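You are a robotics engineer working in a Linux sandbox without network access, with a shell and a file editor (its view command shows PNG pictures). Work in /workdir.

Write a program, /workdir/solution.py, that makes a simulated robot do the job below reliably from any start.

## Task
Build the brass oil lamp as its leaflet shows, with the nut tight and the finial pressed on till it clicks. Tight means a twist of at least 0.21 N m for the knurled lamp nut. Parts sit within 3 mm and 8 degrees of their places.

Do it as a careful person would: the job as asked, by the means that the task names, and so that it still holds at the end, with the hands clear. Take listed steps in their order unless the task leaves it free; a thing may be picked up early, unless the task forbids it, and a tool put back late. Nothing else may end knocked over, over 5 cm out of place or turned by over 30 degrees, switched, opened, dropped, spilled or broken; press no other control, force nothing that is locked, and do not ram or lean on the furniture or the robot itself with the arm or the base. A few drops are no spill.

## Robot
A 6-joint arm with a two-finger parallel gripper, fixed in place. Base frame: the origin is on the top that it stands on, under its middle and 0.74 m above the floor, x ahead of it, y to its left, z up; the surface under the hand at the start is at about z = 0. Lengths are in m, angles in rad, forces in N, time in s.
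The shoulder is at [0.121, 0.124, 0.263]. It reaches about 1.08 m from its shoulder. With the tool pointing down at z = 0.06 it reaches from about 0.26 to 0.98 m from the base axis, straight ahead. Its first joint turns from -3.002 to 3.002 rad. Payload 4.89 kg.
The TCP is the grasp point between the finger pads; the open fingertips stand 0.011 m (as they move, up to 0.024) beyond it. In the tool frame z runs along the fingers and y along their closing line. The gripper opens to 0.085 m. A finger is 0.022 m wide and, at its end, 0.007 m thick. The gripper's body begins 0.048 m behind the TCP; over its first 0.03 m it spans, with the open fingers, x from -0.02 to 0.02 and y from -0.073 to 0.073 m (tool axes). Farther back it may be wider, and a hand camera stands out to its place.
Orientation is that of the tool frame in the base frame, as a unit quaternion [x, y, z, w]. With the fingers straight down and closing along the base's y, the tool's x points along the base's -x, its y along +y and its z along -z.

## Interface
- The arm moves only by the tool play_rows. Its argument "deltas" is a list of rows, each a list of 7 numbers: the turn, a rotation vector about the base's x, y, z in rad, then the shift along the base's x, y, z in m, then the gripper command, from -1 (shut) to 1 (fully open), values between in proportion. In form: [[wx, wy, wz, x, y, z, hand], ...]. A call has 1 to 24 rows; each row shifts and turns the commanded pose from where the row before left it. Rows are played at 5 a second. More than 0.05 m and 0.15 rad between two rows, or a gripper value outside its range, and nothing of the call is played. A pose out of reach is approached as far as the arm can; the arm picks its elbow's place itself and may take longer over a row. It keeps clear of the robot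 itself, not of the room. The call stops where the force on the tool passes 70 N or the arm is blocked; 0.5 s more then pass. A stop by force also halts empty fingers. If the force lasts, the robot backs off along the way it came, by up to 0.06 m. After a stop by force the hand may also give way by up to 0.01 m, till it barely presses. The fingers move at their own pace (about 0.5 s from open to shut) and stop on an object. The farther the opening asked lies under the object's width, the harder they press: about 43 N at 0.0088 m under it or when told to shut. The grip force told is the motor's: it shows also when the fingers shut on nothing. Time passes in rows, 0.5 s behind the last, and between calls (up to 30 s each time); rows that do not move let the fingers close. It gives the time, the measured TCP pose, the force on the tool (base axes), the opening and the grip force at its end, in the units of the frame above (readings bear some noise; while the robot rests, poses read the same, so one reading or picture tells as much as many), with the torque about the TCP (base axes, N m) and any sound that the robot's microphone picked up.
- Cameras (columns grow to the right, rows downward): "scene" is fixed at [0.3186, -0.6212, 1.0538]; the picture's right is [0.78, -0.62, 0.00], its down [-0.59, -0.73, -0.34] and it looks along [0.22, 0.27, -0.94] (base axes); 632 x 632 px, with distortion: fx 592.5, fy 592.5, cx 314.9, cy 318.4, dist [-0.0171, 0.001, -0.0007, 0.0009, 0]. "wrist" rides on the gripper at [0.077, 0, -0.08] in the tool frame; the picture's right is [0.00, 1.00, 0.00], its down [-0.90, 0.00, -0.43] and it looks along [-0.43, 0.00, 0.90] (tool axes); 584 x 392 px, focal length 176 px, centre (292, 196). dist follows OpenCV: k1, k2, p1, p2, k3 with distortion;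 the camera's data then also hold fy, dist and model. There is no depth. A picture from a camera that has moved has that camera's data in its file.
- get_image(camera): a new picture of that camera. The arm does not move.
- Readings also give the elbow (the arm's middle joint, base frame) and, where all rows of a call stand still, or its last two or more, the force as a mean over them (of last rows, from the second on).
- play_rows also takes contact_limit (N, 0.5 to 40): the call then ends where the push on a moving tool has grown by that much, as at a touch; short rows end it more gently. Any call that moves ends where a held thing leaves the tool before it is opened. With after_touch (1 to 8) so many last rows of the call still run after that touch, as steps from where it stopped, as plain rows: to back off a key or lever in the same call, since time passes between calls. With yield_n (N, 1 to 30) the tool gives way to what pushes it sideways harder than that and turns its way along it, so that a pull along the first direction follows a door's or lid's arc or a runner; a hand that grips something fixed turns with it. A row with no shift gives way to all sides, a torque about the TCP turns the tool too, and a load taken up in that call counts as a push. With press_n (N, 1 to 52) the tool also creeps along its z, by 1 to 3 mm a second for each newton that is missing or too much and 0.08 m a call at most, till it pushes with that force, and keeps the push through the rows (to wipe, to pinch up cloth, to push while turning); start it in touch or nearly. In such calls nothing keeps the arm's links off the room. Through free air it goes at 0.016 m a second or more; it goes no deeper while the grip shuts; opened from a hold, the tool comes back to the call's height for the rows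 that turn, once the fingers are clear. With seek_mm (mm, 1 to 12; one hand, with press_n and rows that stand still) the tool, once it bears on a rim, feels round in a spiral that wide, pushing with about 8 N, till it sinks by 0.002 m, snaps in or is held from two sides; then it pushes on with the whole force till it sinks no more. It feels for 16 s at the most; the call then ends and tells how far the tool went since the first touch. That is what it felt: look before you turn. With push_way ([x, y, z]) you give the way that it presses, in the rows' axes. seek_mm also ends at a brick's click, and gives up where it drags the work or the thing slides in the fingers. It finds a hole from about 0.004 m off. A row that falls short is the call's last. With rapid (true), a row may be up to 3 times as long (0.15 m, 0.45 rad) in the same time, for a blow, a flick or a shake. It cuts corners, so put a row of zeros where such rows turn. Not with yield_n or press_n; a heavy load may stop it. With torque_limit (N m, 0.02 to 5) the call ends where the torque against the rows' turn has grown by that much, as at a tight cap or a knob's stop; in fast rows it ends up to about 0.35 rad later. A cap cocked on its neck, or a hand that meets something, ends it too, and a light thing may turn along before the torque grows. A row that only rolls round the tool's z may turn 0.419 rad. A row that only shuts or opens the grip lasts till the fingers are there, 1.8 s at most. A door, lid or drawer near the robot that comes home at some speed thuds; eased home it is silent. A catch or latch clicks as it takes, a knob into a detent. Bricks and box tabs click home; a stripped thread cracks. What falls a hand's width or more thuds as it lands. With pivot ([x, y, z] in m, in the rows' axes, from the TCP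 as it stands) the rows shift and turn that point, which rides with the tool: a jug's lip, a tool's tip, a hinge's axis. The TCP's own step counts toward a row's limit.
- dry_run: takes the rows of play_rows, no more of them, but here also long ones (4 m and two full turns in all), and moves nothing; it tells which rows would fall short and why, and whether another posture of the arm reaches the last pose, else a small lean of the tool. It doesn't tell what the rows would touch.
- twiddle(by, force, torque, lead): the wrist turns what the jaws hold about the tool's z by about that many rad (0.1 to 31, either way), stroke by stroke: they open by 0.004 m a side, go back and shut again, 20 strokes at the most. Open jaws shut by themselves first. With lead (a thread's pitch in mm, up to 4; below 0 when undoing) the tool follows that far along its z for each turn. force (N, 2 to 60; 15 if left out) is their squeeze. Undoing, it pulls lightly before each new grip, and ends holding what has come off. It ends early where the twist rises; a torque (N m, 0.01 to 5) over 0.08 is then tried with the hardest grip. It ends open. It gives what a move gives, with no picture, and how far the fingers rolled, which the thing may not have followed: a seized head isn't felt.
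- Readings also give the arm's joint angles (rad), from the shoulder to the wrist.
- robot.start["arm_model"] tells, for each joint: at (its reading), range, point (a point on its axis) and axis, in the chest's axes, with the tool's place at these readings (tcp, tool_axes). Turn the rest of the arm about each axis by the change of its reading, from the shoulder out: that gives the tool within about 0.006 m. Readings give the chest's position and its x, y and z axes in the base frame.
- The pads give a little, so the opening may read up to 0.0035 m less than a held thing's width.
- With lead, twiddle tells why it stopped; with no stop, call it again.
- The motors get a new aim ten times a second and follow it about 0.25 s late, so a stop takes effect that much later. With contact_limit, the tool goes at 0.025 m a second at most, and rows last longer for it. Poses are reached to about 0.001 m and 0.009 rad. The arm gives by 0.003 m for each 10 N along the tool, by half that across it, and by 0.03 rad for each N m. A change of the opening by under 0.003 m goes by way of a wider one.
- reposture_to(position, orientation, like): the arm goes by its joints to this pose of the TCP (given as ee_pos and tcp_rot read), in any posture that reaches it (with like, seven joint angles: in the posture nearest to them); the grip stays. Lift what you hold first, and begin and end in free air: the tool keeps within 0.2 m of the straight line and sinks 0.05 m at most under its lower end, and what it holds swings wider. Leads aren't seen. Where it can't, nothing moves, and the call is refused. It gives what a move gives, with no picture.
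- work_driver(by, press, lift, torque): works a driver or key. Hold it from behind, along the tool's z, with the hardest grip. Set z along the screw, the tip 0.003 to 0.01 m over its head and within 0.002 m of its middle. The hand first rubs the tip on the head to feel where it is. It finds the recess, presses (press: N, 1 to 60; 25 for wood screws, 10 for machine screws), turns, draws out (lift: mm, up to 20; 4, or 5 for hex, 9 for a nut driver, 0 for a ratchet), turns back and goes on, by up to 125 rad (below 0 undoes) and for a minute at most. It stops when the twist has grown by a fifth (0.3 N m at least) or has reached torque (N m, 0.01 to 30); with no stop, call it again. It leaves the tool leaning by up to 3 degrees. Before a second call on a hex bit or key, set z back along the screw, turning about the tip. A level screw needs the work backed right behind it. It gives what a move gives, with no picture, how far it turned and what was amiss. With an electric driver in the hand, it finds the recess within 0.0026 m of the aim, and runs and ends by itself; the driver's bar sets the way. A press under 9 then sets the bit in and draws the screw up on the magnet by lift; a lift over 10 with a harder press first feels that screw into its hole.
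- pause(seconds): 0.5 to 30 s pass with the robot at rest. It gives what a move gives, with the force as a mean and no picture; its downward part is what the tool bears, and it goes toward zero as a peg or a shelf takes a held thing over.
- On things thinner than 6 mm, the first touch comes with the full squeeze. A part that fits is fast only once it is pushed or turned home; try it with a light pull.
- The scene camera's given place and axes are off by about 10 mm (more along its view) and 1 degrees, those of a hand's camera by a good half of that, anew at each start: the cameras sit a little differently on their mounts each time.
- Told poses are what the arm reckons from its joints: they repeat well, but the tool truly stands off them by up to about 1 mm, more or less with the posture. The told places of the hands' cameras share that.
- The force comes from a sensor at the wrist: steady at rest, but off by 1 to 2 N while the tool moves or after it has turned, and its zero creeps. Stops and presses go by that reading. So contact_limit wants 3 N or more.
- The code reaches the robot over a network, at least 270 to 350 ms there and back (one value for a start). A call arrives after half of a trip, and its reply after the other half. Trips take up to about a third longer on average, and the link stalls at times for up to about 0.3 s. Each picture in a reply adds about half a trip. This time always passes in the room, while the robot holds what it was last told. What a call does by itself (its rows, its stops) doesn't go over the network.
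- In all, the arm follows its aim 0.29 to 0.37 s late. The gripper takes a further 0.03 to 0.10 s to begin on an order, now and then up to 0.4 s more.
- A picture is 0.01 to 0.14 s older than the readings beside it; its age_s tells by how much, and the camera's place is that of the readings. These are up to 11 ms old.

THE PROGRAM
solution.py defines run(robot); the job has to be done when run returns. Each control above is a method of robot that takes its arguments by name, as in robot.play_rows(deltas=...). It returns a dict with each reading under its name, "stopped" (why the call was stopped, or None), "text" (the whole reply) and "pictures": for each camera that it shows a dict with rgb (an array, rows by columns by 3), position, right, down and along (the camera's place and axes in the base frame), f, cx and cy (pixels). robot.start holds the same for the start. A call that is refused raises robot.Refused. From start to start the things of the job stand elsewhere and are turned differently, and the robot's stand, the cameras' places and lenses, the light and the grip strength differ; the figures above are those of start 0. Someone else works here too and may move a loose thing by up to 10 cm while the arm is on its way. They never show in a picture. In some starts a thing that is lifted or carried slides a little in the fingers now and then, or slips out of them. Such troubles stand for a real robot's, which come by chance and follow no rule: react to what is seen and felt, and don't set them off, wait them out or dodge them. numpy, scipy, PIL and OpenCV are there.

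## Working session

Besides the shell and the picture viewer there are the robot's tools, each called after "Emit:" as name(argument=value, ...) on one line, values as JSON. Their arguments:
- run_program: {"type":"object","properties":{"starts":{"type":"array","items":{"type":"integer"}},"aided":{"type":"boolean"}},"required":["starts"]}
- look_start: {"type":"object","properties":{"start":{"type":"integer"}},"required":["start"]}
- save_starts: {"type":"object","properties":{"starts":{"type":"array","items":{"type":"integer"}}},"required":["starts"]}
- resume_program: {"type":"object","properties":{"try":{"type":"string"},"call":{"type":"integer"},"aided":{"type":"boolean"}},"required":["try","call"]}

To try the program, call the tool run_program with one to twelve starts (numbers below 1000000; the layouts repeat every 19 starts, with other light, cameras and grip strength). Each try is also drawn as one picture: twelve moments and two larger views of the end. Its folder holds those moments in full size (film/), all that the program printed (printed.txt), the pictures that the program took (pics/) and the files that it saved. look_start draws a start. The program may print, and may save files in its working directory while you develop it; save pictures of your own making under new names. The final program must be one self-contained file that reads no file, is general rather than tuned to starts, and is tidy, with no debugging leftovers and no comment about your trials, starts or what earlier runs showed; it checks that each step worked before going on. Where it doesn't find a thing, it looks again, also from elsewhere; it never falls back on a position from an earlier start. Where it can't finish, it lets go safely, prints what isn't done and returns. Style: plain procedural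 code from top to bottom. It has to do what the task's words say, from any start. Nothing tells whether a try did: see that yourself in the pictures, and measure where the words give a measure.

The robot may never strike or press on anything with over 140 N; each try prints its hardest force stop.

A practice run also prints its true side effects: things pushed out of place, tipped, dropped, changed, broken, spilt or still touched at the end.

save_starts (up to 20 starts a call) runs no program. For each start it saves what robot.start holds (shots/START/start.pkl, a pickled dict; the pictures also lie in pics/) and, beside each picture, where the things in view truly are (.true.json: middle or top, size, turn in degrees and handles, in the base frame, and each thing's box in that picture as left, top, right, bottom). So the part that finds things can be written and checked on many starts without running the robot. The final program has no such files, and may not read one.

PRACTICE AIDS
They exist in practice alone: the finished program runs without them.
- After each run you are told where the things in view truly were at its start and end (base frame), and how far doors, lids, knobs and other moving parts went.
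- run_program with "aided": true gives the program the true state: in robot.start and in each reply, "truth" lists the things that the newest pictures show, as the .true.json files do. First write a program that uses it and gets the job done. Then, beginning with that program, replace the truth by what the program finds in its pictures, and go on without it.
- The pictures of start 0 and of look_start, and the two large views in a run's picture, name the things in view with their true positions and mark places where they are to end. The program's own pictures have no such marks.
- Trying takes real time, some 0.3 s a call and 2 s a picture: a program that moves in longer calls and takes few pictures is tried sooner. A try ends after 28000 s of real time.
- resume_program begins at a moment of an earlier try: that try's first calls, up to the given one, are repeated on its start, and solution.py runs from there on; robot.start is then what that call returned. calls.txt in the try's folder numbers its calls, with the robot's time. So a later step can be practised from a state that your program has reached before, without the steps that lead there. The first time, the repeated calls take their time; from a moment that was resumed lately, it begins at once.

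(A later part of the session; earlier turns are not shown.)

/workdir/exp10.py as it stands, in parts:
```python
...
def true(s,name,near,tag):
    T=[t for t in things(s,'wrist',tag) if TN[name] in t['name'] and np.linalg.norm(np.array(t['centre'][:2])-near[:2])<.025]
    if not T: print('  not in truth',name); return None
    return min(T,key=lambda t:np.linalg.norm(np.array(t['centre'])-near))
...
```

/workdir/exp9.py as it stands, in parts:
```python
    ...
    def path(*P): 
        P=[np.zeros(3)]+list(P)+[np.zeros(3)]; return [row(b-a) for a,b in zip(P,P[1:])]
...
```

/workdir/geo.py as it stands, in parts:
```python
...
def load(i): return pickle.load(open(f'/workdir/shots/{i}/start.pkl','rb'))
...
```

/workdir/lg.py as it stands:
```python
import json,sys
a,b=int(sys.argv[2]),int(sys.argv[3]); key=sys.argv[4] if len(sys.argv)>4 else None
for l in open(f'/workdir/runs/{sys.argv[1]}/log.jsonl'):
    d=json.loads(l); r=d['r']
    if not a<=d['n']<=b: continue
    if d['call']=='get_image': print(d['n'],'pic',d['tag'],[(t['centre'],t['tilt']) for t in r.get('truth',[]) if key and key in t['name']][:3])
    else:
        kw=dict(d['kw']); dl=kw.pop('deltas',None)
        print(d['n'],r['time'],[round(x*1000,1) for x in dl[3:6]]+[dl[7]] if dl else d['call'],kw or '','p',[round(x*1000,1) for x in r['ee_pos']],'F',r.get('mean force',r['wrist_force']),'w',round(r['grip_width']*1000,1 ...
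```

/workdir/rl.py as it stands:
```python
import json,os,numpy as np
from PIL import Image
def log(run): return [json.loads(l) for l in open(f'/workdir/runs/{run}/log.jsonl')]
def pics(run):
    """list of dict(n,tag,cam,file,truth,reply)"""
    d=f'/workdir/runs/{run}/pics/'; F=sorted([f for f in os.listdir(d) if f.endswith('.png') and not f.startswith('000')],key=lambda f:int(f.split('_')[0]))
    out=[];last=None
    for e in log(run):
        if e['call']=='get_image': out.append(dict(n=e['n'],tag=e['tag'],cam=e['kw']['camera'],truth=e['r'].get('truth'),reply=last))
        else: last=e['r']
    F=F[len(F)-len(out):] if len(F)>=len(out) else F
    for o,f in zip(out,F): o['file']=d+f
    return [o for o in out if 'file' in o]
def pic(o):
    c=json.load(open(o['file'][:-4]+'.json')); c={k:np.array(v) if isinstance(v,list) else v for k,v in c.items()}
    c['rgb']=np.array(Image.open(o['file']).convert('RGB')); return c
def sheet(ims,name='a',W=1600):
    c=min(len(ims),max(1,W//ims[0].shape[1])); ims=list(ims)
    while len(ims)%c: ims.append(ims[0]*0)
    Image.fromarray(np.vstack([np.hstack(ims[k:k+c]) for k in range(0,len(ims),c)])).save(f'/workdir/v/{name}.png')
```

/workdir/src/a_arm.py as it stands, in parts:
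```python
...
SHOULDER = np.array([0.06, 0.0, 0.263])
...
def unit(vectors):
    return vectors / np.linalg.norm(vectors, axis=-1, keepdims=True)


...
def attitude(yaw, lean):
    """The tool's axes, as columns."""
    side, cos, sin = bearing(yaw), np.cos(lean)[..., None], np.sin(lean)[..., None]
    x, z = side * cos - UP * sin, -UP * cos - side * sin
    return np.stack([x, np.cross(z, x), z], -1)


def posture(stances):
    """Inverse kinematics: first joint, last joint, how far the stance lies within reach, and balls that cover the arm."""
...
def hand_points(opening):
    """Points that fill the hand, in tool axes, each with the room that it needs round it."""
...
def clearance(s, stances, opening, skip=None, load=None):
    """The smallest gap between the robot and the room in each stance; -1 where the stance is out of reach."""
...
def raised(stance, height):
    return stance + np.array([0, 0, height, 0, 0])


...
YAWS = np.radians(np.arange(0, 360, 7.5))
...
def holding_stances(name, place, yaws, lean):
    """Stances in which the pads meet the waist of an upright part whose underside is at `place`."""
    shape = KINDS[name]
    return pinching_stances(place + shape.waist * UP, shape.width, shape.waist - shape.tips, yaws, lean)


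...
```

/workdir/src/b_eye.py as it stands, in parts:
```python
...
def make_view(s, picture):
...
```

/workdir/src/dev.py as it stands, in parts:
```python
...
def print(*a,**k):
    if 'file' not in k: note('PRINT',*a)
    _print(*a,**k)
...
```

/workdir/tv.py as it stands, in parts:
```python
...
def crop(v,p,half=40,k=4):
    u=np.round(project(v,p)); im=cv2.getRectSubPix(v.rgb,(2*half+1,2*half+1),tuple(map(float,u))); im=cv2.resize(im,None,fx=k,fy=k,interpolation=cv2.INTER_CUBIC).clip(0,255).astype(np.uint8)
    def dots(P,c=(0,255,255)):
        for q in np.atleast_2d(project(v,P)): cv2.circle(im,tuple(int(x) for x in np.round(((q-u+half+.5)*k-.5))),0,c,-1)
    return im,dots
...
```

```bash
cd /workdir; for k in 3 6; do echo == $k; grep -v "push\|offset\|located\|picked\|  rod" runs/020_start$k/notes.txt | cut -c1-220 | head -75; done
```

```text
== 3
3 == collar t 4.8 cpu 3
21 mount [-0.61, -3.11, 0.33, 0.74, 3.49, 2.95]
31 mount [-0.68, -3.21, 0.39, 0.62, 3.72, 3.08]
31 survey [] found 20 of 20 missing []
38 rod at [251.5, -521.0]
38 plan collar [71.66, -726.65] room 3.71 lean 39.0 yaws [90.0, 82.5]
66 == large baluster t 163.4 cpu 25
66 plan large baluster [242.19, -727.9] room 6.98 lean 39.0 yaws [120.0, 97.5]
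98 == large tier t 228.6 cpu 27
98 plan large tier [224.7, -251.82] room 5.57 lean 36.0 yaws [30.0, 97.5]
127 == cup t 288.4 cpu 28
133 rod at [251.5, -521.0]
133 pins 45.02 0.9100000262260437
133 plan cup [322.49, -945.81] room 8.98 lean 18.0 yaws [97.5, 105.0]
144 HEARD thud ['travel', 'bring', 'set_cup']
144 PRINT cup: the arm was stopped on its way (stopped in row 10: the held thing left the tool; the commanded pose is now the measured one)
171 inspected brass [330.0, -984.0] 15.920000076293945
171 survey [('finial', 0.54)] found 17 of 17 missing ['cup']
177 rod at [251.5, -521.1]
177 pins 45.23 0.949999988079071
177 plan cup [520.16, -808.45] room 6.97 lean 6.0 yaws [127.5, 97.5]
198 == cup t 441.4 cpu 47
198 plan cup [370.08, -841.9] room 9.03 lean 0.0 yaws [105.0, 67.5]
217   MOVED in hand
217 PRINT cup: the cup has slid in the fingers
222 plan cup [368.81, -841.59] room 9.03 lean 0.0 yaws [82.5, 67.5]
241 == cup t 529.9 cpu 53
241 plan cup [84.73, -863.37] room 9.03 lean 0.0 yaws [82.5, 112.5]
261 == cup t 567.4 cpu 55
261 plan cup [314.56, -772.47] room 9.03 lean 0.0 yaws [97.5, 90.0]
279   MOVED in hand
279 PRINT cup: the cup has slid in the fingers
284 plan cup [312.76, -772.09] room 9.03 lean 0.0 yaws [22.5, 15.0]
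304 == cup t 652.9 cpu 60
304 plan cup [101.72, -779.77] room 9.03 lean 0.0 yaws [82.5, 75.0]
326 == cup t 690.3 cpu 61
326 plan cup [402.93, -680.36] room 9.03 lean 0.0 yaws [150.0, 112.5]
348 == red bead t 725.8 cpu 63
348 plan red bead [94.43, -341.88] room 5.74 lean 36.0 yaws [22.5, 97.5]
381 == small baluster t 790.5 cpu 65
381 plan small baluster [352.03, -534.41] room 5.86 lean 24.0 yaws [330.0, 97.5]
400 PRINT small baluster: the small baluster has slipped out of the fingers
429 inspected brass [330.0, -984.0] 14.399999618530273
441 inspected brass [336.0, -478.0] 12.65999984741211
441 survey [('finial', 0.53), ('small b', 0.52)] found 10 of 10 missing ['cup']
447 rod at [251.21, -521.3]
447 PRINT small baluster: there is no room to take the fallen small baluster
474   pose finial [330.0, -984.5] [90.0, 255.0] 0.58
474   pose cup [331.5, -980.0] [72.0, 245.16] 0.74
474 inspected brass [330.0, -984.0] 14.979999542236328
486   pose small baluster [334.5, -479.0] [90.0, 270.0] 0.91
486   pose finial [334.0, -483.5] [72.0, 270.0] 0.7
486   pose nut [333.5, -479.5] [49.84, 65.16] 0.8
486 inspected brass [336.0, -478.0] 12.390000343322754
486 survey [] found 10 of 10 missing []
492 rod at [251.3, -521.1]
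492 PRINT small baluster: there is no room to take the fallen small baluster
520   pose small baluster [332.5, -978.5] [90.0, 255.0] 0.56
520   pose finial [331.0, -985.0] [95.16, 249.84] 0.67
520   pose cup [331.0, -978.5] [77.16, 249.84] 0.91
520 inspected brass [330.0, -982.0] 15.430000305175781
532   pose small baluster [334.0, -479.0] [72.0, 270.0] 0.88
532   pose finial [334.0, -483.0] [72.0, 270.0] 0.69
532   pose nut [332.0, -478.0] [120.0, 5.16] 0.76
532 inspected brass [336.0, -478.0] 12.109999656677246
532 survey [] found 10 of 10 missing []
538 rod at [251.31, -521.3]
538 PRINT small baluster: there is no room to take the fallen small baluster
567   pose finial [331.5, -985.0] [95.16, 249.84] 0.63
567   pose cup [331.0, -979.0] [77.16, 249.84] 0.92
567 inspected brass [330.0, -984.0] 14.710000038146973
578   pose small baluster [334.0, -478.5] [72.0, 270.0] 0.91
578   pose finial [334.5, -482.5] [66.84, 270.0] 0.72
578   pose nut [333.0, -478.5] [49.84, 65.16] 0.78
578 inspected brass [334.0, -480.0] 13.220000267028809
== 6
3 == collar t 4.8 cpu 3
21 mount [5.54, -4.49, -2.27, -3.57, -0.33, -1.07]
32 mount [5.74, -4.74, -1.95, -3.94, -0.52, -0.91]
32 survey [('finial', 0.69)] found 20 of 20 missing []
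39 rod at [566.86, -356.02]
39 plan collar [433.32, -266.25] room 3.71 lean 39.0 yaws [90.0, 135.0]
72 == large baluster t 175.3 cpu 26
72 plan large baluster [606.08, -604.55] room 6.98 lean 39.0 yaws [120.0, 135.0]
101 == large tier t 232.4 cpu 28
101 plan large tier [317.47, -156.05] room 5.57 lean 36.0 yaws [60.0, 135.0]
128   MOVED in hand
128 PRINT large tier: the large tier has slid in the fingers
133 plan large tier [315.31, -155.23] room 5.57 lean 36.0 yaws [60.0, 127.5]
163 == cup t 345.8 cpu 31
169 rod at [567.16, -356.02]
169 pins 45.05 0.8799999952316284
169 plan cup [1044.74, -305.04] room 8.89 lean 30.0 yaws [172.5, 112.5]
196 == cup t 406.0 cpu 34
196 plan cup [899.66, -510.05] room 8.98 lean 18.0 yaws [142.5, 135.0]
222 == cup t 452.9 cpu 37
222 plan cup [1003.92, -237.05] room -11.0 lean 46.0 yaws [232.5, 127.5]
222 plan cup [1003.92, -237.05] room -11.0 lean 46.0 yaws [232.5, 60.0]
222 PRINT cup: there is no room to take the cup
250   pose cup [1003.82, -238.03] [0.0, 0.0] 1.16
250   pose nut [1021.32, -234.53] [49.84, 204.84] 0.71
250   pose small baluster [1015.82, -228.53] [55.0, 255.0] 0.76
250   pose finial [1005.32, -241.53] [49.84, 339.84] 0.72
250 inspected brass [1007.07, -239.41] 19.399999618530273
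250 survey [] found 15 of 15 missing []
257 rod at [566.66, -355.92]
257 pins 44.36 0.8100000023841858
257 plan cup [1003.82, -238.03] room -10.38 lean 46.0 yaws [232.5, 82.5]
257 plan cup [1003.82, -238.03] room -10.38 lean 46.0 yaws [232.5, 60.0]
257 PRINT cup: there is no room to take the cup
284   pose cup [1003.75, -238.35] [0.0, 0.0] 1.08
284   pose nut [1021.75, -236.85] [49.84, 174.84] 0.68
284   pose small baluster [1015.75, -232.35] [49.84, 234.84] 0.72
284   pose finial [1004.75, -241.35] [49.84, 339.84] 0.65
284 inspected brass [1012.87, -233.9] 22.010000228881836
284 survey [('finial', 0.68)] found 15 of 15 missing []
291 rod at [566.86, -356.02]
291 pins 44.37 0.8299999833106995
291 plan cup [1003.75, -238.35] room -10.2 lean 46.0 yaws [232.5, 82.5]
291 plan cup [1003.75, -238.35] room -10.2 lean 46.0 yaws [232.5, 45.0]
291 PRINT cup: there is no room to take the cup
318   pose cup [1003.82, -238.03] [0.0, 0.0] 1.15
318   pose nut [1021.32, -234.53] [55.0, 210.0] 0.7
318   pose small baluster [1016.82, -232.03] [49.84, 234.84] 0.77
318   pose finial [1019.82, -231.03] [72.0, 290.16] 0.68
318 inspected brass [1008.59, -235.21] 19.809999465942383
318 survey [] found 15 of 15 missing []
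325 rod at [566.76, -356.02]
325 pins 44.86 0.8899999856948853
325 plan cup [1003.82, -238.03] room -10.38 lean 46.0 yaws [232.5, 202.5]
325 plan cup [1003.82, -238.03] room -10.38 lean 46.0 yaws [232.5, 217.5]
325 PRINT cup: there is no room to take the cup
352   pose cup [1003.82, -238.03] [0.0, 0.0] 1.16
352   pose nut [1021.82, -234.53] [60.16, 210.0] 0.74
352   pose small baluster [1015.82, -229.03] [55.0, 255.0] 0.78
352   pose finial [1017.82, -228.03] [114.84, 105.0] 0.69
352 inspected brass [1007.14, -236.58] 19.530000686645508
352 survey [('finial', 0.63)] found 15 of 15 missing []
359 rod at [566.56, -355.73]
359 pins 44.44 0.8700000047683716
359 plan cup [1003.82, -238.03] room -10.38 lean 46.0 yaws [232.5, 82.5]
359 plan cup [1003.82, -238.03] room -10.38 lean 46.0 yaws [232.5, 60.0]
359 PRINT cup: there is no room to take the cup
386   pose cup [1002.0, -238.45] [0.0, 0.0] 1.2
386   pose nut [1021.0, -234.95] [49.84, 210.0] 0.69
386   pose small baluster [1016.0, -231.95] [49.84, 240.0] 0.79
386   pose finial [1017.5, -227.95] [114.84, 110.16] 0.79
386 inspected brass [1011.5, -232.45] 21.6200008392334
386 survey [('finial', 0.47)] found 15 of 15 missing []
393 rod at [566.96, -356.02]
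393 pins 43.99 0.8700000047683716
```

View /workdir/runs/020_start3/film.png

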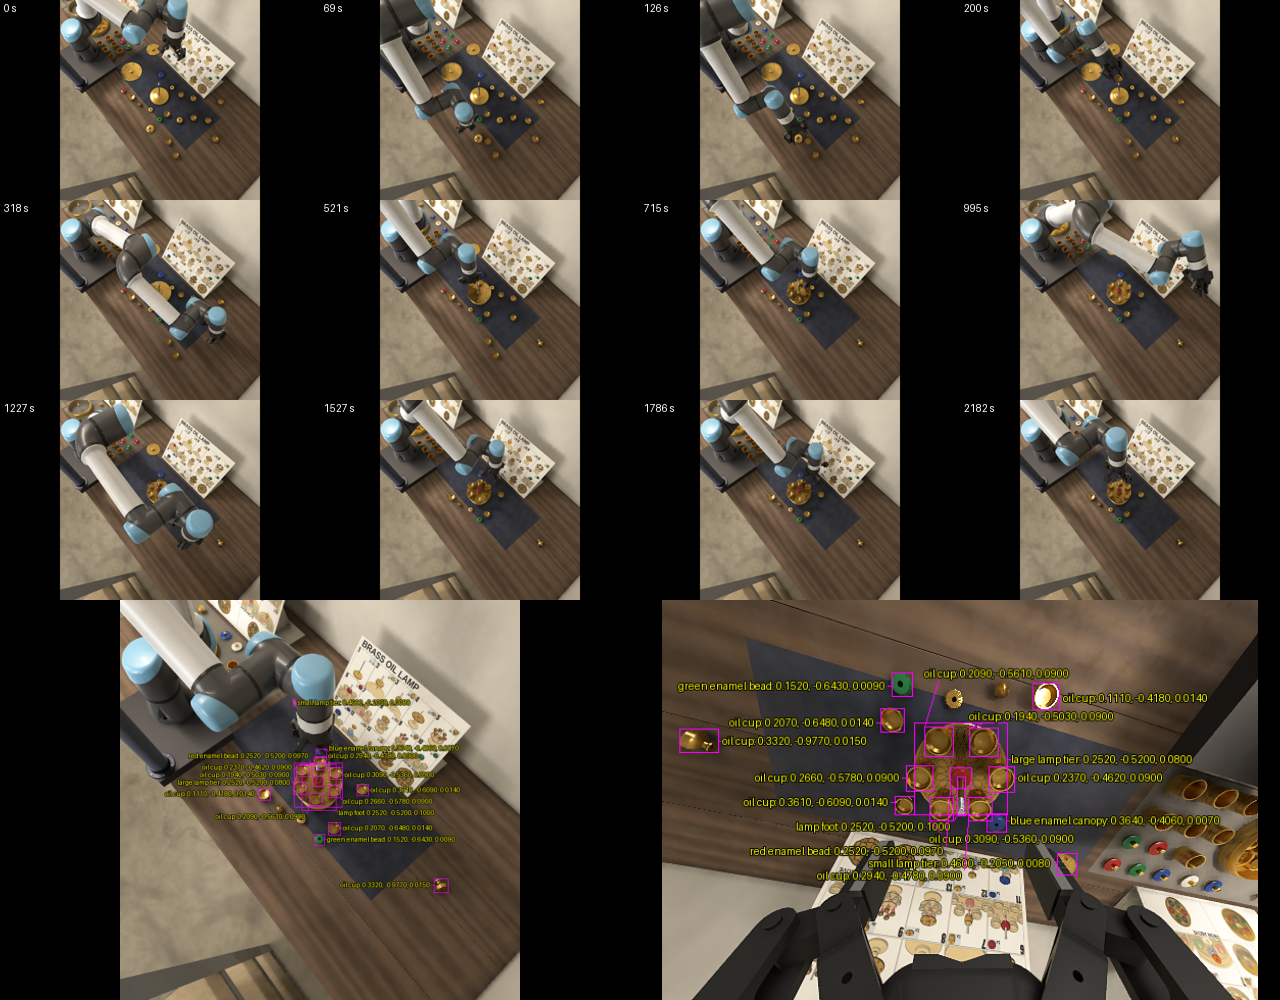

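View /workdir/runs/020_start6/film.png

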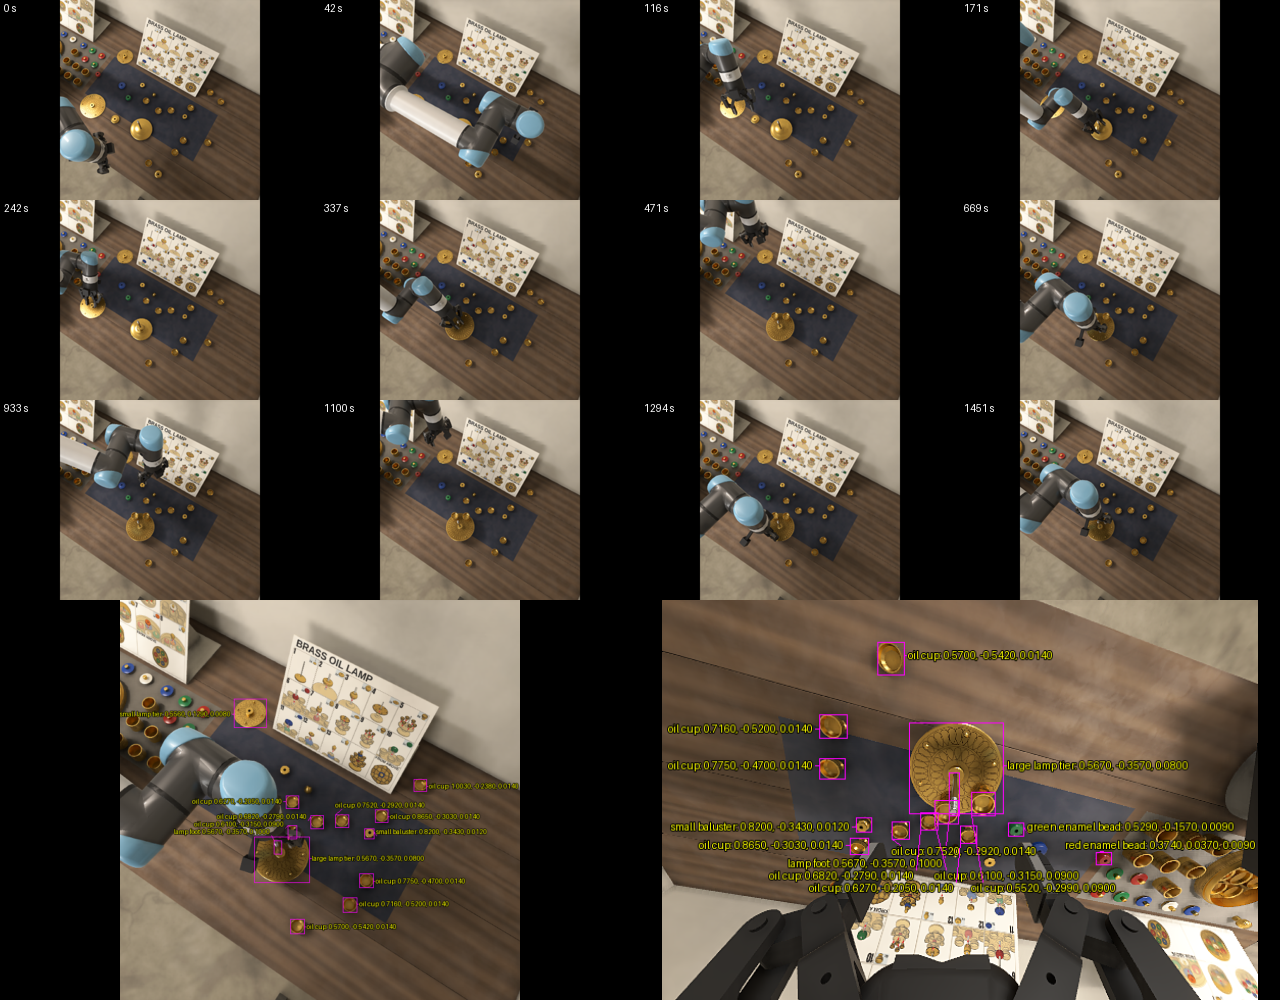

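```bash
cd /workdir && for k in 4 1; do echo == $k; grep  "==\|PRINT\|HEARD\|stood\|survey\|inspected\|MOVED\|pose" runs/020_start$k/notes.txt | cut -c1-200 | head -90; done
```

```text
== 4
3 == collar t 5.3 cpu 3
32 survey [] found 20 of 20 missing []
73 == large baluster t 184.8 cpu 25
103 == large tier t 250.6 cpu 26
140 == cup t 324.4 cpu 28
167 == cup t 379.4 cpu 31
187 == cup t 419.0 cpu 34
198 HEARD thud ['travel', 'bring', 'set_cup']
198 PRINT cup: the arm was stopped on its way (stopped in row 12: the held thing left the tool; the commanded pose is now the measured one)
225   pose cup [311.0, -868.0] [0.0, 0.0] 0.69
225 inspected brass [316.0, -872.0] 17.770000457763672
225 survey [('cup', 0.69)] found 15 of 15 missing []
252 == cup t 572.1 cpu 50
275 == cup t 616.8 cpu 52
296 == cup t 655.1 cpu 54
318 == red bead t 690.7 cpu 55
336 PRINT red bead: the red bead has slipped out of the fingers
363   pose red bead [362.0, -440.0] [0.0, 0.0] 0.86
363 inspected red [362.0, -440.0] 17.559999465942383
363 survey [] found 11 of 11 missing []
404 == small baluster t 881.7 cpu 67
432 == small tier t 937.6 cpu 69
457 == cup t 986.6 cpu 70
473 PRINT cup: the cup has slipped out of the fingers
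486 PRINT cup: the cup is not where it was
514   pose cup [408.0, -812.0] [66.84, 305.16] 0.6
514 inspected brass [412.0, -818.0] 14.079999923706055
514 survey [('cup', 0.6)] found 8 of 8 missing []
549 == cup t 1203.8 cpu 88
570 == cup t 1241.8 cpu 90
580 PRINT cup: the cup has slipped out of the fingers
608 inspected brass [370.0, -492.0] 14.140000343322754
620 inspected brass [412.0, -818.0] 13.880000114440918
620 survey [] found 4 of 6 missing ['cup']
627 PRINT cup: no cup was found
655   pose cup [375.5, -491.5] [72.0, 210.0] 0.69
655 inspected brass [370.0, -492.0] 13.949999809265137
667 inspected brass [412.0, -818.0] 13.09000015258789
667 survey [('cup', 0.69), ('nut', 0.51)] found 6 of 6 missing ['cup']
686 stood up cup [20.0, -764.0] [210.0, 0.0] [45.03, -0.04]
714   pose cup [17.5, -765.5] [66.84, 45.0] 0.94
714   pose finial [24.5, -760.5] [77.16, 335.16] 0.56
714 inspected brass [20.0, -766.0] 17.290000915527344
726   pose cup [408.0, -811.5] [66.84, 305.16] 0.72
726 inspected brass [412.0, -816.0] 12.5
726 survey [] found 6 of 6 missing []
739 stood up cup [340.0, -764.0] [305.16, -11.46] [112.66, -11.33]
766   pose cup [17.5, -765.0] [66.84, 39.84] 0.9
766 inspected brass [22.0, -764.0] 17.670000076293945
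777   pose nut [335.0, -757.0] [77.16, 110.16] 0.55
777   pose cup [339.0, -766.0] [72.0, 110.16] 0.98
777   pose finial [331.5, -759.0] [55.0, 210.0] 0.61
777 inspected brass [338.0, -762.0] 15.109999656677246
777 survey [] found 6 of 6 missing []
789 stood up cup [20.0, -364.0] [110.16, 11.46] [165.16, -60.44]
815   pose cup [19.5, -365.0] [0.0, 0.0] 1.12
815   pose finial [17.0, -364.5] [55.0, 185.16] 0.63
815 inspected brass [18.0, -366.0] 17.15999984741211
828   pose cup [17.5, -765.0] [72.0, 39.84] 0.97
828   pose finial [24.0, -760.0] [84.84, 339.84] 0.58
828 inspected brass [22.0, -762.0] 16.1299991607666
828 survey [('finial', 0.68)] found 6 of 6 missing []
859 == cup t 2058.9 cpu 192
872 stood up cup [20.0, -364.0] [39.84, 22.92] [90.03, -48.85]
899   pose cup [20.5, -366.0] [0.0, 0.0] 1.08
899   pose finial [13.5, -364.0] [125.16, 315.0] 0.63
899 inspected brass [20.0, -368.0] 17.510000228881836
899 survey [] found 5 of 5 missing []
930 == green bead t 2215.2 cpu 205
963 == blue disc t 2276.7 cpu 207
986 == nut t 2321.7 cpu 209
1012 == finial t 2540.1 cpu 210
1029 HEARD snap ['push_down', 'press_finial']
1032 PRINT The lamp is built.
== 1
3 == collar t 3.8 cpu 3
31 survey [] found 20 of 20 missing []
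68 == large baluster t 167.1 cpu 26
98 == large tier t 228.8 cpu 27
130 == cup t 290.5 cpu 29
159 == cup t 345.8 cpu 32
179 == cup t 385.5 cpu 34
201 == cup t 426.5 cpu 36
205 PRINT cup: the cup is not where it was
236   pose cup [858.52, -254.35] [0.0, 0.0] 0.88
236 inspected brass [866.55, -256.95] 18.190000534057617
236 survey [('blue di', 0.7)] found 14 of 14 missing []
265 == cup t 583.9 cpu 51
286 == cup t 621.5 cpu 53
307 == red bead t 661.6 cpu 54
335 == small baluster t 717.5 cpu 56
367 == small tier t 778.1 cpu 58
388 == cup t 819.6 cpu 59
417 == cup t 874.4 cpu 63
441 == cup t 916.2 cpu 65
460 == cup t 950.5 cpu 67
490 == green bead t 999.9 cpu 69
519 == blue disc t 1056.8 cpu 71
543 == nut t 1101.4 cpu 72
567 == finial t 1315.6 cpu 73
597 HEARD snap ['push_down', 'press_finial']
600 PRINT The lamp is built.
```

```bash
cd /workdir && cat > off.py <<'E'
import pickle,time,os,sys
exec(open('/workdir/src/a_arm.py').read()+open('/workdir/src/b_eye.py').read()+open('/workdir/src/c_job.py').read())
np.set_printoptions(precision=1,suppress=True,linewidth=170)
def state(run,n):
    s=SimpleNamespace(**pickle.load(open(f'/workdir/runs/{run}/state{n}.pkl','rb'))); s.roll=0; return s
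E
cat > t1.py <<'E'
exec(open('/workdir/off.py').read())
s=state('020_start6',222)
p=max([q for q in s.parts if q.loose and q.kind=='cup'],key=lambda q:np.linalg.norm(q.place-SHOULDER))
print(p.place*1000,'mat',s.mat_middle*1000,s.mat_axes[0], 'uv',s.mat_axes@(p.place-s.mat_middle)*1000)
N,O=s.solids[1]; print((N@p.place-O)*1000)
for lean in np.radians([-30,-20,-10,0,10,20,30,40,46,50,55,60,70]):
    st=holding_stances('cup',p.place,YAWS,lean)
    full=clearance(s,st,.051,p); full=np.minimum(full,clearance(s,raised(st,.08),.051,p))
    sol=s.solids; s.solids=[x for i,x in enumerate(sol) if i!=1]; g=clearance(s,st,.051,p); s.solids=sol
    print(round(np.degrees(lean)),'best',round(full.max()*1000,1),np.degrees(YAWS[full.argmax()]),'no leaflet',round(g.max()*1000,1), 'reachable',(g>-1).sum())
E
python t1.py; grep -h leaflet shots/6/pics/*.true.json | head -3 | cut -c1-300; python - <<'E'
import json,glob
for f in glob.glob('/workdir/shots/6/pics/*.true.json'):
    d=json.load(open(f)); d=d if isinstance(d,list) else d.get('things',d)
    print(f,[ (t['name'],t.get('middle'),t.get('size'),t.get('turn')) for t in d if 'leaf' in t['name']])
E
```

```text
[1003.9 -237.     0. ] mat [ 644. -220.    0.] [ 0.7 -0.7 -0. ] uv [260.1 249.3   0. ]
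[  -68.9    44.9  -114.3  -271.8  -492.9   -85.7 -1000. ]
-30 best -12.6 45.0 no leaflet 48.0 reachable 14
-20 best -18.9 37.5 no leaflet 48.0 reachable 11
-10 best -1000.0 0.0 no leaflet -1000.0 reachable 0
0 best -1000.0 0.0 no leaflet -1000.0 reachable 0
10 best -1000.0 0.0 no leaflet -1000.0 reachable 0
20 best -18.9 217.5 no leaflet 48.0 reachable 14
30 best -12.6 225.0 no leaflet 48.0 reachable 17
40 best -11.5 232.5 no leaflet 34.4 reachable 18
46 best -11.0 232.5 no leaflet 21.0 reachable 18
50 best -12.6 225.0 no leaflet 12.0 reachable 18
55 best -18.6 225.0 no leaflet 0.7 reachable 18
60 best -30.6 225.0 no leaflet -10.5 reachable 18
70 best -38.9 225.0 no leaflet -38.9 reachable 16
/workdir/shots/6/pics/000_wrist.true.json []
/workdir/shots/6/pics/000_scene.true.json []
```

```bash
cd /workdir && cat > t1.py <<'E'
exec(open('/workdir/off.py').read())
s=state('020_start6',222)
p=max([q for q in s.parts if q.loose and q.kind=='cup'],key=lambda q:np.linalg.norm(q.place-SHOULDER))
N,O=s.solids[1]
print(N,O)
for lean in np.radians([20,30,46]):
  for yaw in np.radians([210,225,240,255]):
    st=holding_stances('cup',p.place,np.array([yaw]),lean)
    sw,ro,sl,balls,rad=posture(st)
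    hand,room=hand_points(.051); H=st[0,:3]+hand@attitude(st[0,3],st[0,4]).T
    gb=(balls[0]@N.T-O).max(1)-rad; gh=(H@N.T-O).max(1)-room
    print(np.degrees([lean,yaw]),'slack',sl*1000,'links',gb.reshape(-1,7).min(1)*1000,'hand',round(gh.min()*1000,1),hand[gh.argmin()]*1000)
E
python t1.py; python lg.py 020_start6 222 230 2>&1 | cut -c1-160 | head; python - <<'E'
import sys; sys.path.insert(0,'/workdir')
import json
for l in open('/workdir/runs/020_start6/log.jsonl'):
    d=json.loads(l)
    t=[x for x in d['r'].get('truth') or [] if 'leaflet' in x['name']]
    if t: print(d['n'],t); break
E
```

```text
[[-0.6 -0.6  0.5]
 [ 0.7 -0.7  0. ]
 [ 0.7  0.7 -0. ]
 [ 0.   0.   1. ]
 [-0.7  0.7 -0. ]
 [-0.7 -0.7  0. ]
 [-0.  -0.  -1. ]] [-0.4  0.8  0.7  0.3 -0.4 -0.5  1. ]
[ 20. 210.] slack [36.9] links [229.9 212.7  85.7  77.1  32.6   7.3] hand -27.2 [-20.  73. -58.]
[ 20. 225.] slack [-17.] links [197.5 219.5  92.1  79.   34.5   8.8] hand -12.6 [-20.   55.5 -33.9]
[ 20. 240.] slack [-81.9] links [201.3 221.6  94.   75.5  32.6  13.4] hand -12.4 [-20.   55.5 -18.9]
[ 20. 255.] slack [-153.2] links [202.9 218.6  91.1  66.8  27.   25.1] hand -8.3 [-20.   55.5 -18.9]
[ 30. 210.] slack [104.] links [258.6 229.2 100.9 102.   49.2  19.3] hand -19.3 [ 20.   55.5 -18.9]
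[ 30. 225.] slack [29.6] links [238.5 239.7 110.9 104.5  51.9  21.4] hand -12.6 [-20.   55.5 -33.9]
[ 30. 240.] slack [-62.5] links [210.2 243.4 114.5  99.3  49.2  19.3] hand -11.1 [-20.   55.5 -18.9]
[ 30. 255.] slack [-166.] links [212.4 239.7 110.9  86.8  41.2  35. ] hand -6.0 [-20.   55.5 -18.9]
[ 46. 210.] slack [176.3] links [277.7 242.7 112.8 123.9  67.5  33. ] hand -20.6 [  6.7  55.5 -33.9]
[ 46. 225.] slack [81.4] links [265.5 260.  129.5 132.9  71.4  35.9] hand -12.6 [-20.   55.5 -33.9]
[ 46. 240.] slack [-47.] links [220.5 268.1 137.6 124.8  67.5  33. ] hand -8.5 [-20.   55.5 -18.9]
[ 46. 255.] slack [-201.6] links [223.9 264.2 133.8 106.6  56.3  50. ] hand -0.8 [-20.   55.5 -18.9]
222 pic cup:set_cup []
223 457.5 [0.0, 0.0, 0.0, 2]  p [546.8, -294.0, 168.0] F [0.52, 0.51, 0.09] w 55.7  
224 462.5 [0.0, 0.0, 102.5, 4] {'contact_limit': 10} p [546.6, -293.7, 270.8] F [0.0, -0.6, -0.1] w 55.7  
225 465.1 [-140.9, 167.9, -2.0, 7]  p [406.1, -126.5, 268.9] F [-0.2, 0.0, -1.3] w 55.7  
226 pic cup:look_at<survey<recover []
227 470.7 [142.2, 171.9, -0.1, 20]  p [547.9, 45.4, 268.7] F [-1.1, 5.5, -3.8] w 55.7  
228 pic cup:look_at<survey<recover []
229 477.1 [123.6, -192.1, 0.1, 24]  p [671.9, -146.8, 269.2] F [-0.4, -0.5, 0.0] w 55.7  
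230 480.0 [26.1, -92.2, 0.0, 10]  p [697.2, -238.9, 269.1] F [-0.6, -2.1, 1.8] w 55.7  
```

```bash
cd /workdir && cat > slips.py <<'E'
import json,sys,glob,numpy as np
for run in sys.argv[1:]:
  for d in sorted(glob.glob(f'/workdir/runs/{run}_start*')):
    L=[json.loads(l) for l in open(d+'/log.jsonl')]
    picks=0; p0=None
    for i,l in enumerate(L):
        r=l['r']
        if l['call']=='play_rows' and (':lift' in l['tag'] or (':pick' in l['tag'] and abs(l['kw']['deltas'][5]-.08)<1e-6)):
            picks+=1; p0=np.array(L[i-1]['r']['ee_pos']); t0=L[i-1]['r']['time']; w0=L[i-1]['r']['grip_width']; lost=False
        if p0 is not None and l['call']=='play_rows' and not lost and ('left the tool' in str(r.get('stopped')) or (r['grip_width']<w0-.006 and r['grip_width']<.015)):
            lost=True; p=np.array(r['ee_pos']); print(d[-11:],l['n'],l['tag'][:40],'dt',round(r['time']-t0,1),'dxy',round(np.linalg.norm((p-p0)[:2])*1000),'z',round(p[2]*1000),'dz',round((p-p0)[2]*1000),str(r.get('stopped'))[:20])
    print(d[-11:],'picks',picks)
E
python slips.py 016 017 020; python - <<'E'
exec(open('/workdir/off.py').read())
import json,glob
for d in sorted(glob.glob('/workdir/runs/02*_start*')+glob.glob('/workdir/runs/017*_start*')):
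    T=None
    for l in open(d+'/log.jsonl'):
        t=[x for x in json.loads(l)['r'].get('truth') or [] if x['name']=='lamp leaflet']
        if t: T=t[0]; break
    if T:
        f=sorted(glob.glob(d+'/state*.pkl'),key=os.path.getmtime)[-1]; s=SimpleNamespace(**pickle.load(open(f,'rb')))
        N,O=s.solids[1]; print(d[-11:],{k:v for k,v in T.items() if k in('middle','size')},(N@np.array(T['middle'])-O)*1000)
E
```

```text
Traceback (most recent call last):
  File "/workdir/slips.py", line 9, in <module>
    picks+=1; p0=np.array(L[i-1]['r']['ee_pos']); t0=L[i-1]['r']['time']; w0=L[i-1]['r']['grip_width']; lost=False
                          ~~~~~~~~~~~^^^^^^^^^^
KeyError: 'ee_pos'
```

```bash
cd /workdir && sed -i "s/    picks=0; p0=None/    L=[l for l in L if 'ee_pos' in l['r']]; picks=0; p0=None/" slips.py && python slips.py 016 017 020; grep -l "lamp leaflet" runs/*/log.jsonl | head
```

```text
/016_start1 picks 12
/016_start2 picks 4
/016_start3 picks 3
/016_start4 picks 0
/017_start1 74 large baluster:set_fingers<pick<bring<st dt 47.5 dxy 275 z 31 dz 5 None
/017_start1 picks 19
/017_start2 790 nut:pick<bring<screw_nut dt 2.2 dxy 0 z 107 dz 80 None
/017_start2 825 nut:pick<bring<screw_nut dt 2.2 dxy 1 z 107 dz 80 None
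/017_start2 picks 25
/017_start3 87 large baluster:travel<bring<stack dt 5.5 dxy 185 z 263 dz 232 stopped in row 12: t
/017_start3 129 large baluster:travel<bring<stack dt 4.6 dxy 107 z 210 dz 180 stopped in row 8: th
/017_start3 picks 3
/017_start4 picks 0
/020_start1 picks 20
/020_start3 144 cup:travel<bring<set_cup dt 4.9 dxy 130 z 262 dz 219 stopped in row 10: t
/020_start3 400 small baluster:lift<pick<bring<stack dt 2.1 dxy 1 z 111 dz 80 None
/020_start3 picks 14
/020_start4 198 cup:travel<bring<set_cup dt 5.6 dxy 101 z 401 dz 358 stopped in row 12: t
/020_start4 336 red bead:lift<pick<bring<stack dt 2.2 dxy 0 z 108 dz 80 None
/020_start4 474 cup:back_off<recover dt 3.3 dxy 1 z 120 dz 80 stopped in row 1: th
/020_start4 580 cup:lift<pick<bring<set_cup dt 2.3 dxy 0 z 120 dz 80 None
/020_start4 picks 28
/020_start6 picks 6
runs/014_start0/log.jsonl
```

```bash
cd /workdir && cat tp4.py | head -40; cat sh.py; cat > t2.py <<'E'
exec(open('/workdir/tv.py').read()+open('/workdir/src/c_job.py').read())
import sys,glob
def load(run):
    f=sorted(glob.glob(f'/workdir/runs/{run}/state*.pkl'),key=os.path.getmtime)[1]; s=SimpleNamespace(**pickle.load(open(f,'rb'))); return s
def views_between(s,run,a,b):
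    V=[]
    for o in rl.pics(run):
        if o['cam']=='wrist' and o['reply'] and a<=o['n']<=b: s.reply=o['reply']; v=make_view(s,rl.pic(o)); v.tag=o['tag']; v.n=o['n']; v.truth=o['truth']; V.append(v)
    return V
if __name__=='__main__':
  rows=[]
  for run,a,b,p in [('020_start3',160,171,(330,-984)),('020_start3',418,429,(330,-984)),('020_start3',430,441,(336,-478)),('020_start4',597,608,(370,-492)),('020_start4',609,620,(412,-818)),('020_start4',214,225,(316,-872))]:
    s=load(run); V=[v for v in views_between(s,run,a,b) if 'inspect' in v.tag]
    P=np.r_[p,12]/1000
    print(run,[(v.n,round(np.linalg.norm(v.position-P)*1000),round(unit(v.position-P)[2],2)) for v in V])
    rows.append(np.hstack([crop(v,P,40,2.5)[0] if 0 else cv2.resize(crop(v,P,40,3)[0],(200,200)) for v in V[:5]]))
  cv2.imwrite('/workdir/v/a.png',np.vstack(rows)[...,::-1])
E
python t2.py
```

```text
exec(open('/workdir/tipdata.py').read().rsplit("if __name__",1)[0])
import sys
for run in sys.argv[1:]:
    s,S=tipsets(run)
    for name,place,V,T in S:
        t0=time.time(); V=V[1:]
        b=min([b for b in find_blobs(s,V) if b[0]==KINDS[name].tint],key=lambda b:np.linalg.norm(b[1]-(np.array(T['centre']) if T else place)))
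        p=match_pose(s,V,name,b[1]); t=time.time()-t0
        oth=[(round(match_pose(s,V,n,b[1]).score,2),n) for n in KINDS if n!=name and KINDS[n].tint==KINDS[name].tint and KINDS[n].radius<.03]
        print(run[-1],name.ljust(15),T and T['tilt'],np.degrees([p.tilt,p.turn]).round(),round(p.score,2),'other',[(float(a),b) for a,b in sorted(oth)[-1:]],round(t,1))
import sys,cv2
from rl import *
box=sys.argv[1].split(','); x0,y0,x1,y1=map(int,box[:4]); k=float(box[4]); ims=[]
for a in sys.argv[2:]:
    run,ns=a.split(':'); P=pics(run.replace('/','_start'))
    for n in ns.split(','):
        lo,hi=(int(n.split('-')[0]),int(n.split('-')[-1]))
        for o in P:
            if lo<=o['n']<=hi:
                im=cv2.resize(pic(o)['rgb'][y0:y1,x0:x1],None,fx=k,fy=k,interpolation=cv2.INTER_CUBIC if k>1 else cv2.INTER_AREA);cv2.putText(im,f"{run} {o['n']} {o['tag'][:28]}",(3,12),0,.38,(0,255,255));ims.append(im)
sheet(ims)
020_start3 [(163, 183, np.float64(0.86)), (165, 245, np.float64(0.52)), (167, 245, np.float64(0.52)), (169, 247, np.float64(0.52)), (171, 246, np.float64(0.52))]
020_start3 [(421, 182, np.float64(0.86)), (423, 244, np.float64(0.53)), (425, 243, np.float64(0.52)), (427, 246, np.float64(0.52)), (429, 245, np.float64(0.52))]
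020_start3 [(431, 182, np.float64(0.99)), (434, 184, np.float64(0.69)), (436, 184, np.float64(0.69)), (438, 243, np.float64(0.69)), (441, 183, np.float64(0.69))]
020_start4 [(599, 143, np.float64(1.0)), (602, 177, np.float64(0.72)), (604, 178, np.float64(0.71)), (606, 180, np.float64(0.71)), (608, 179, np.float64(0.71))]
020_start4 [(611, 144, np.float64(0.97)), (614, 179, np.float64(0.71)), (616, 178, np.float64(0.71)), (618, 180, np.float64(0.71)), (620, 180, np.float64(0.71))]
020_start4 [(217, 147, np.float64(0.97)), (219, 242, np.float64(0.71)), (221, 242, np.float64(0.71)), (223, 243, np.float64(0.71)), (225, 183, np.float64(0.71))]
```

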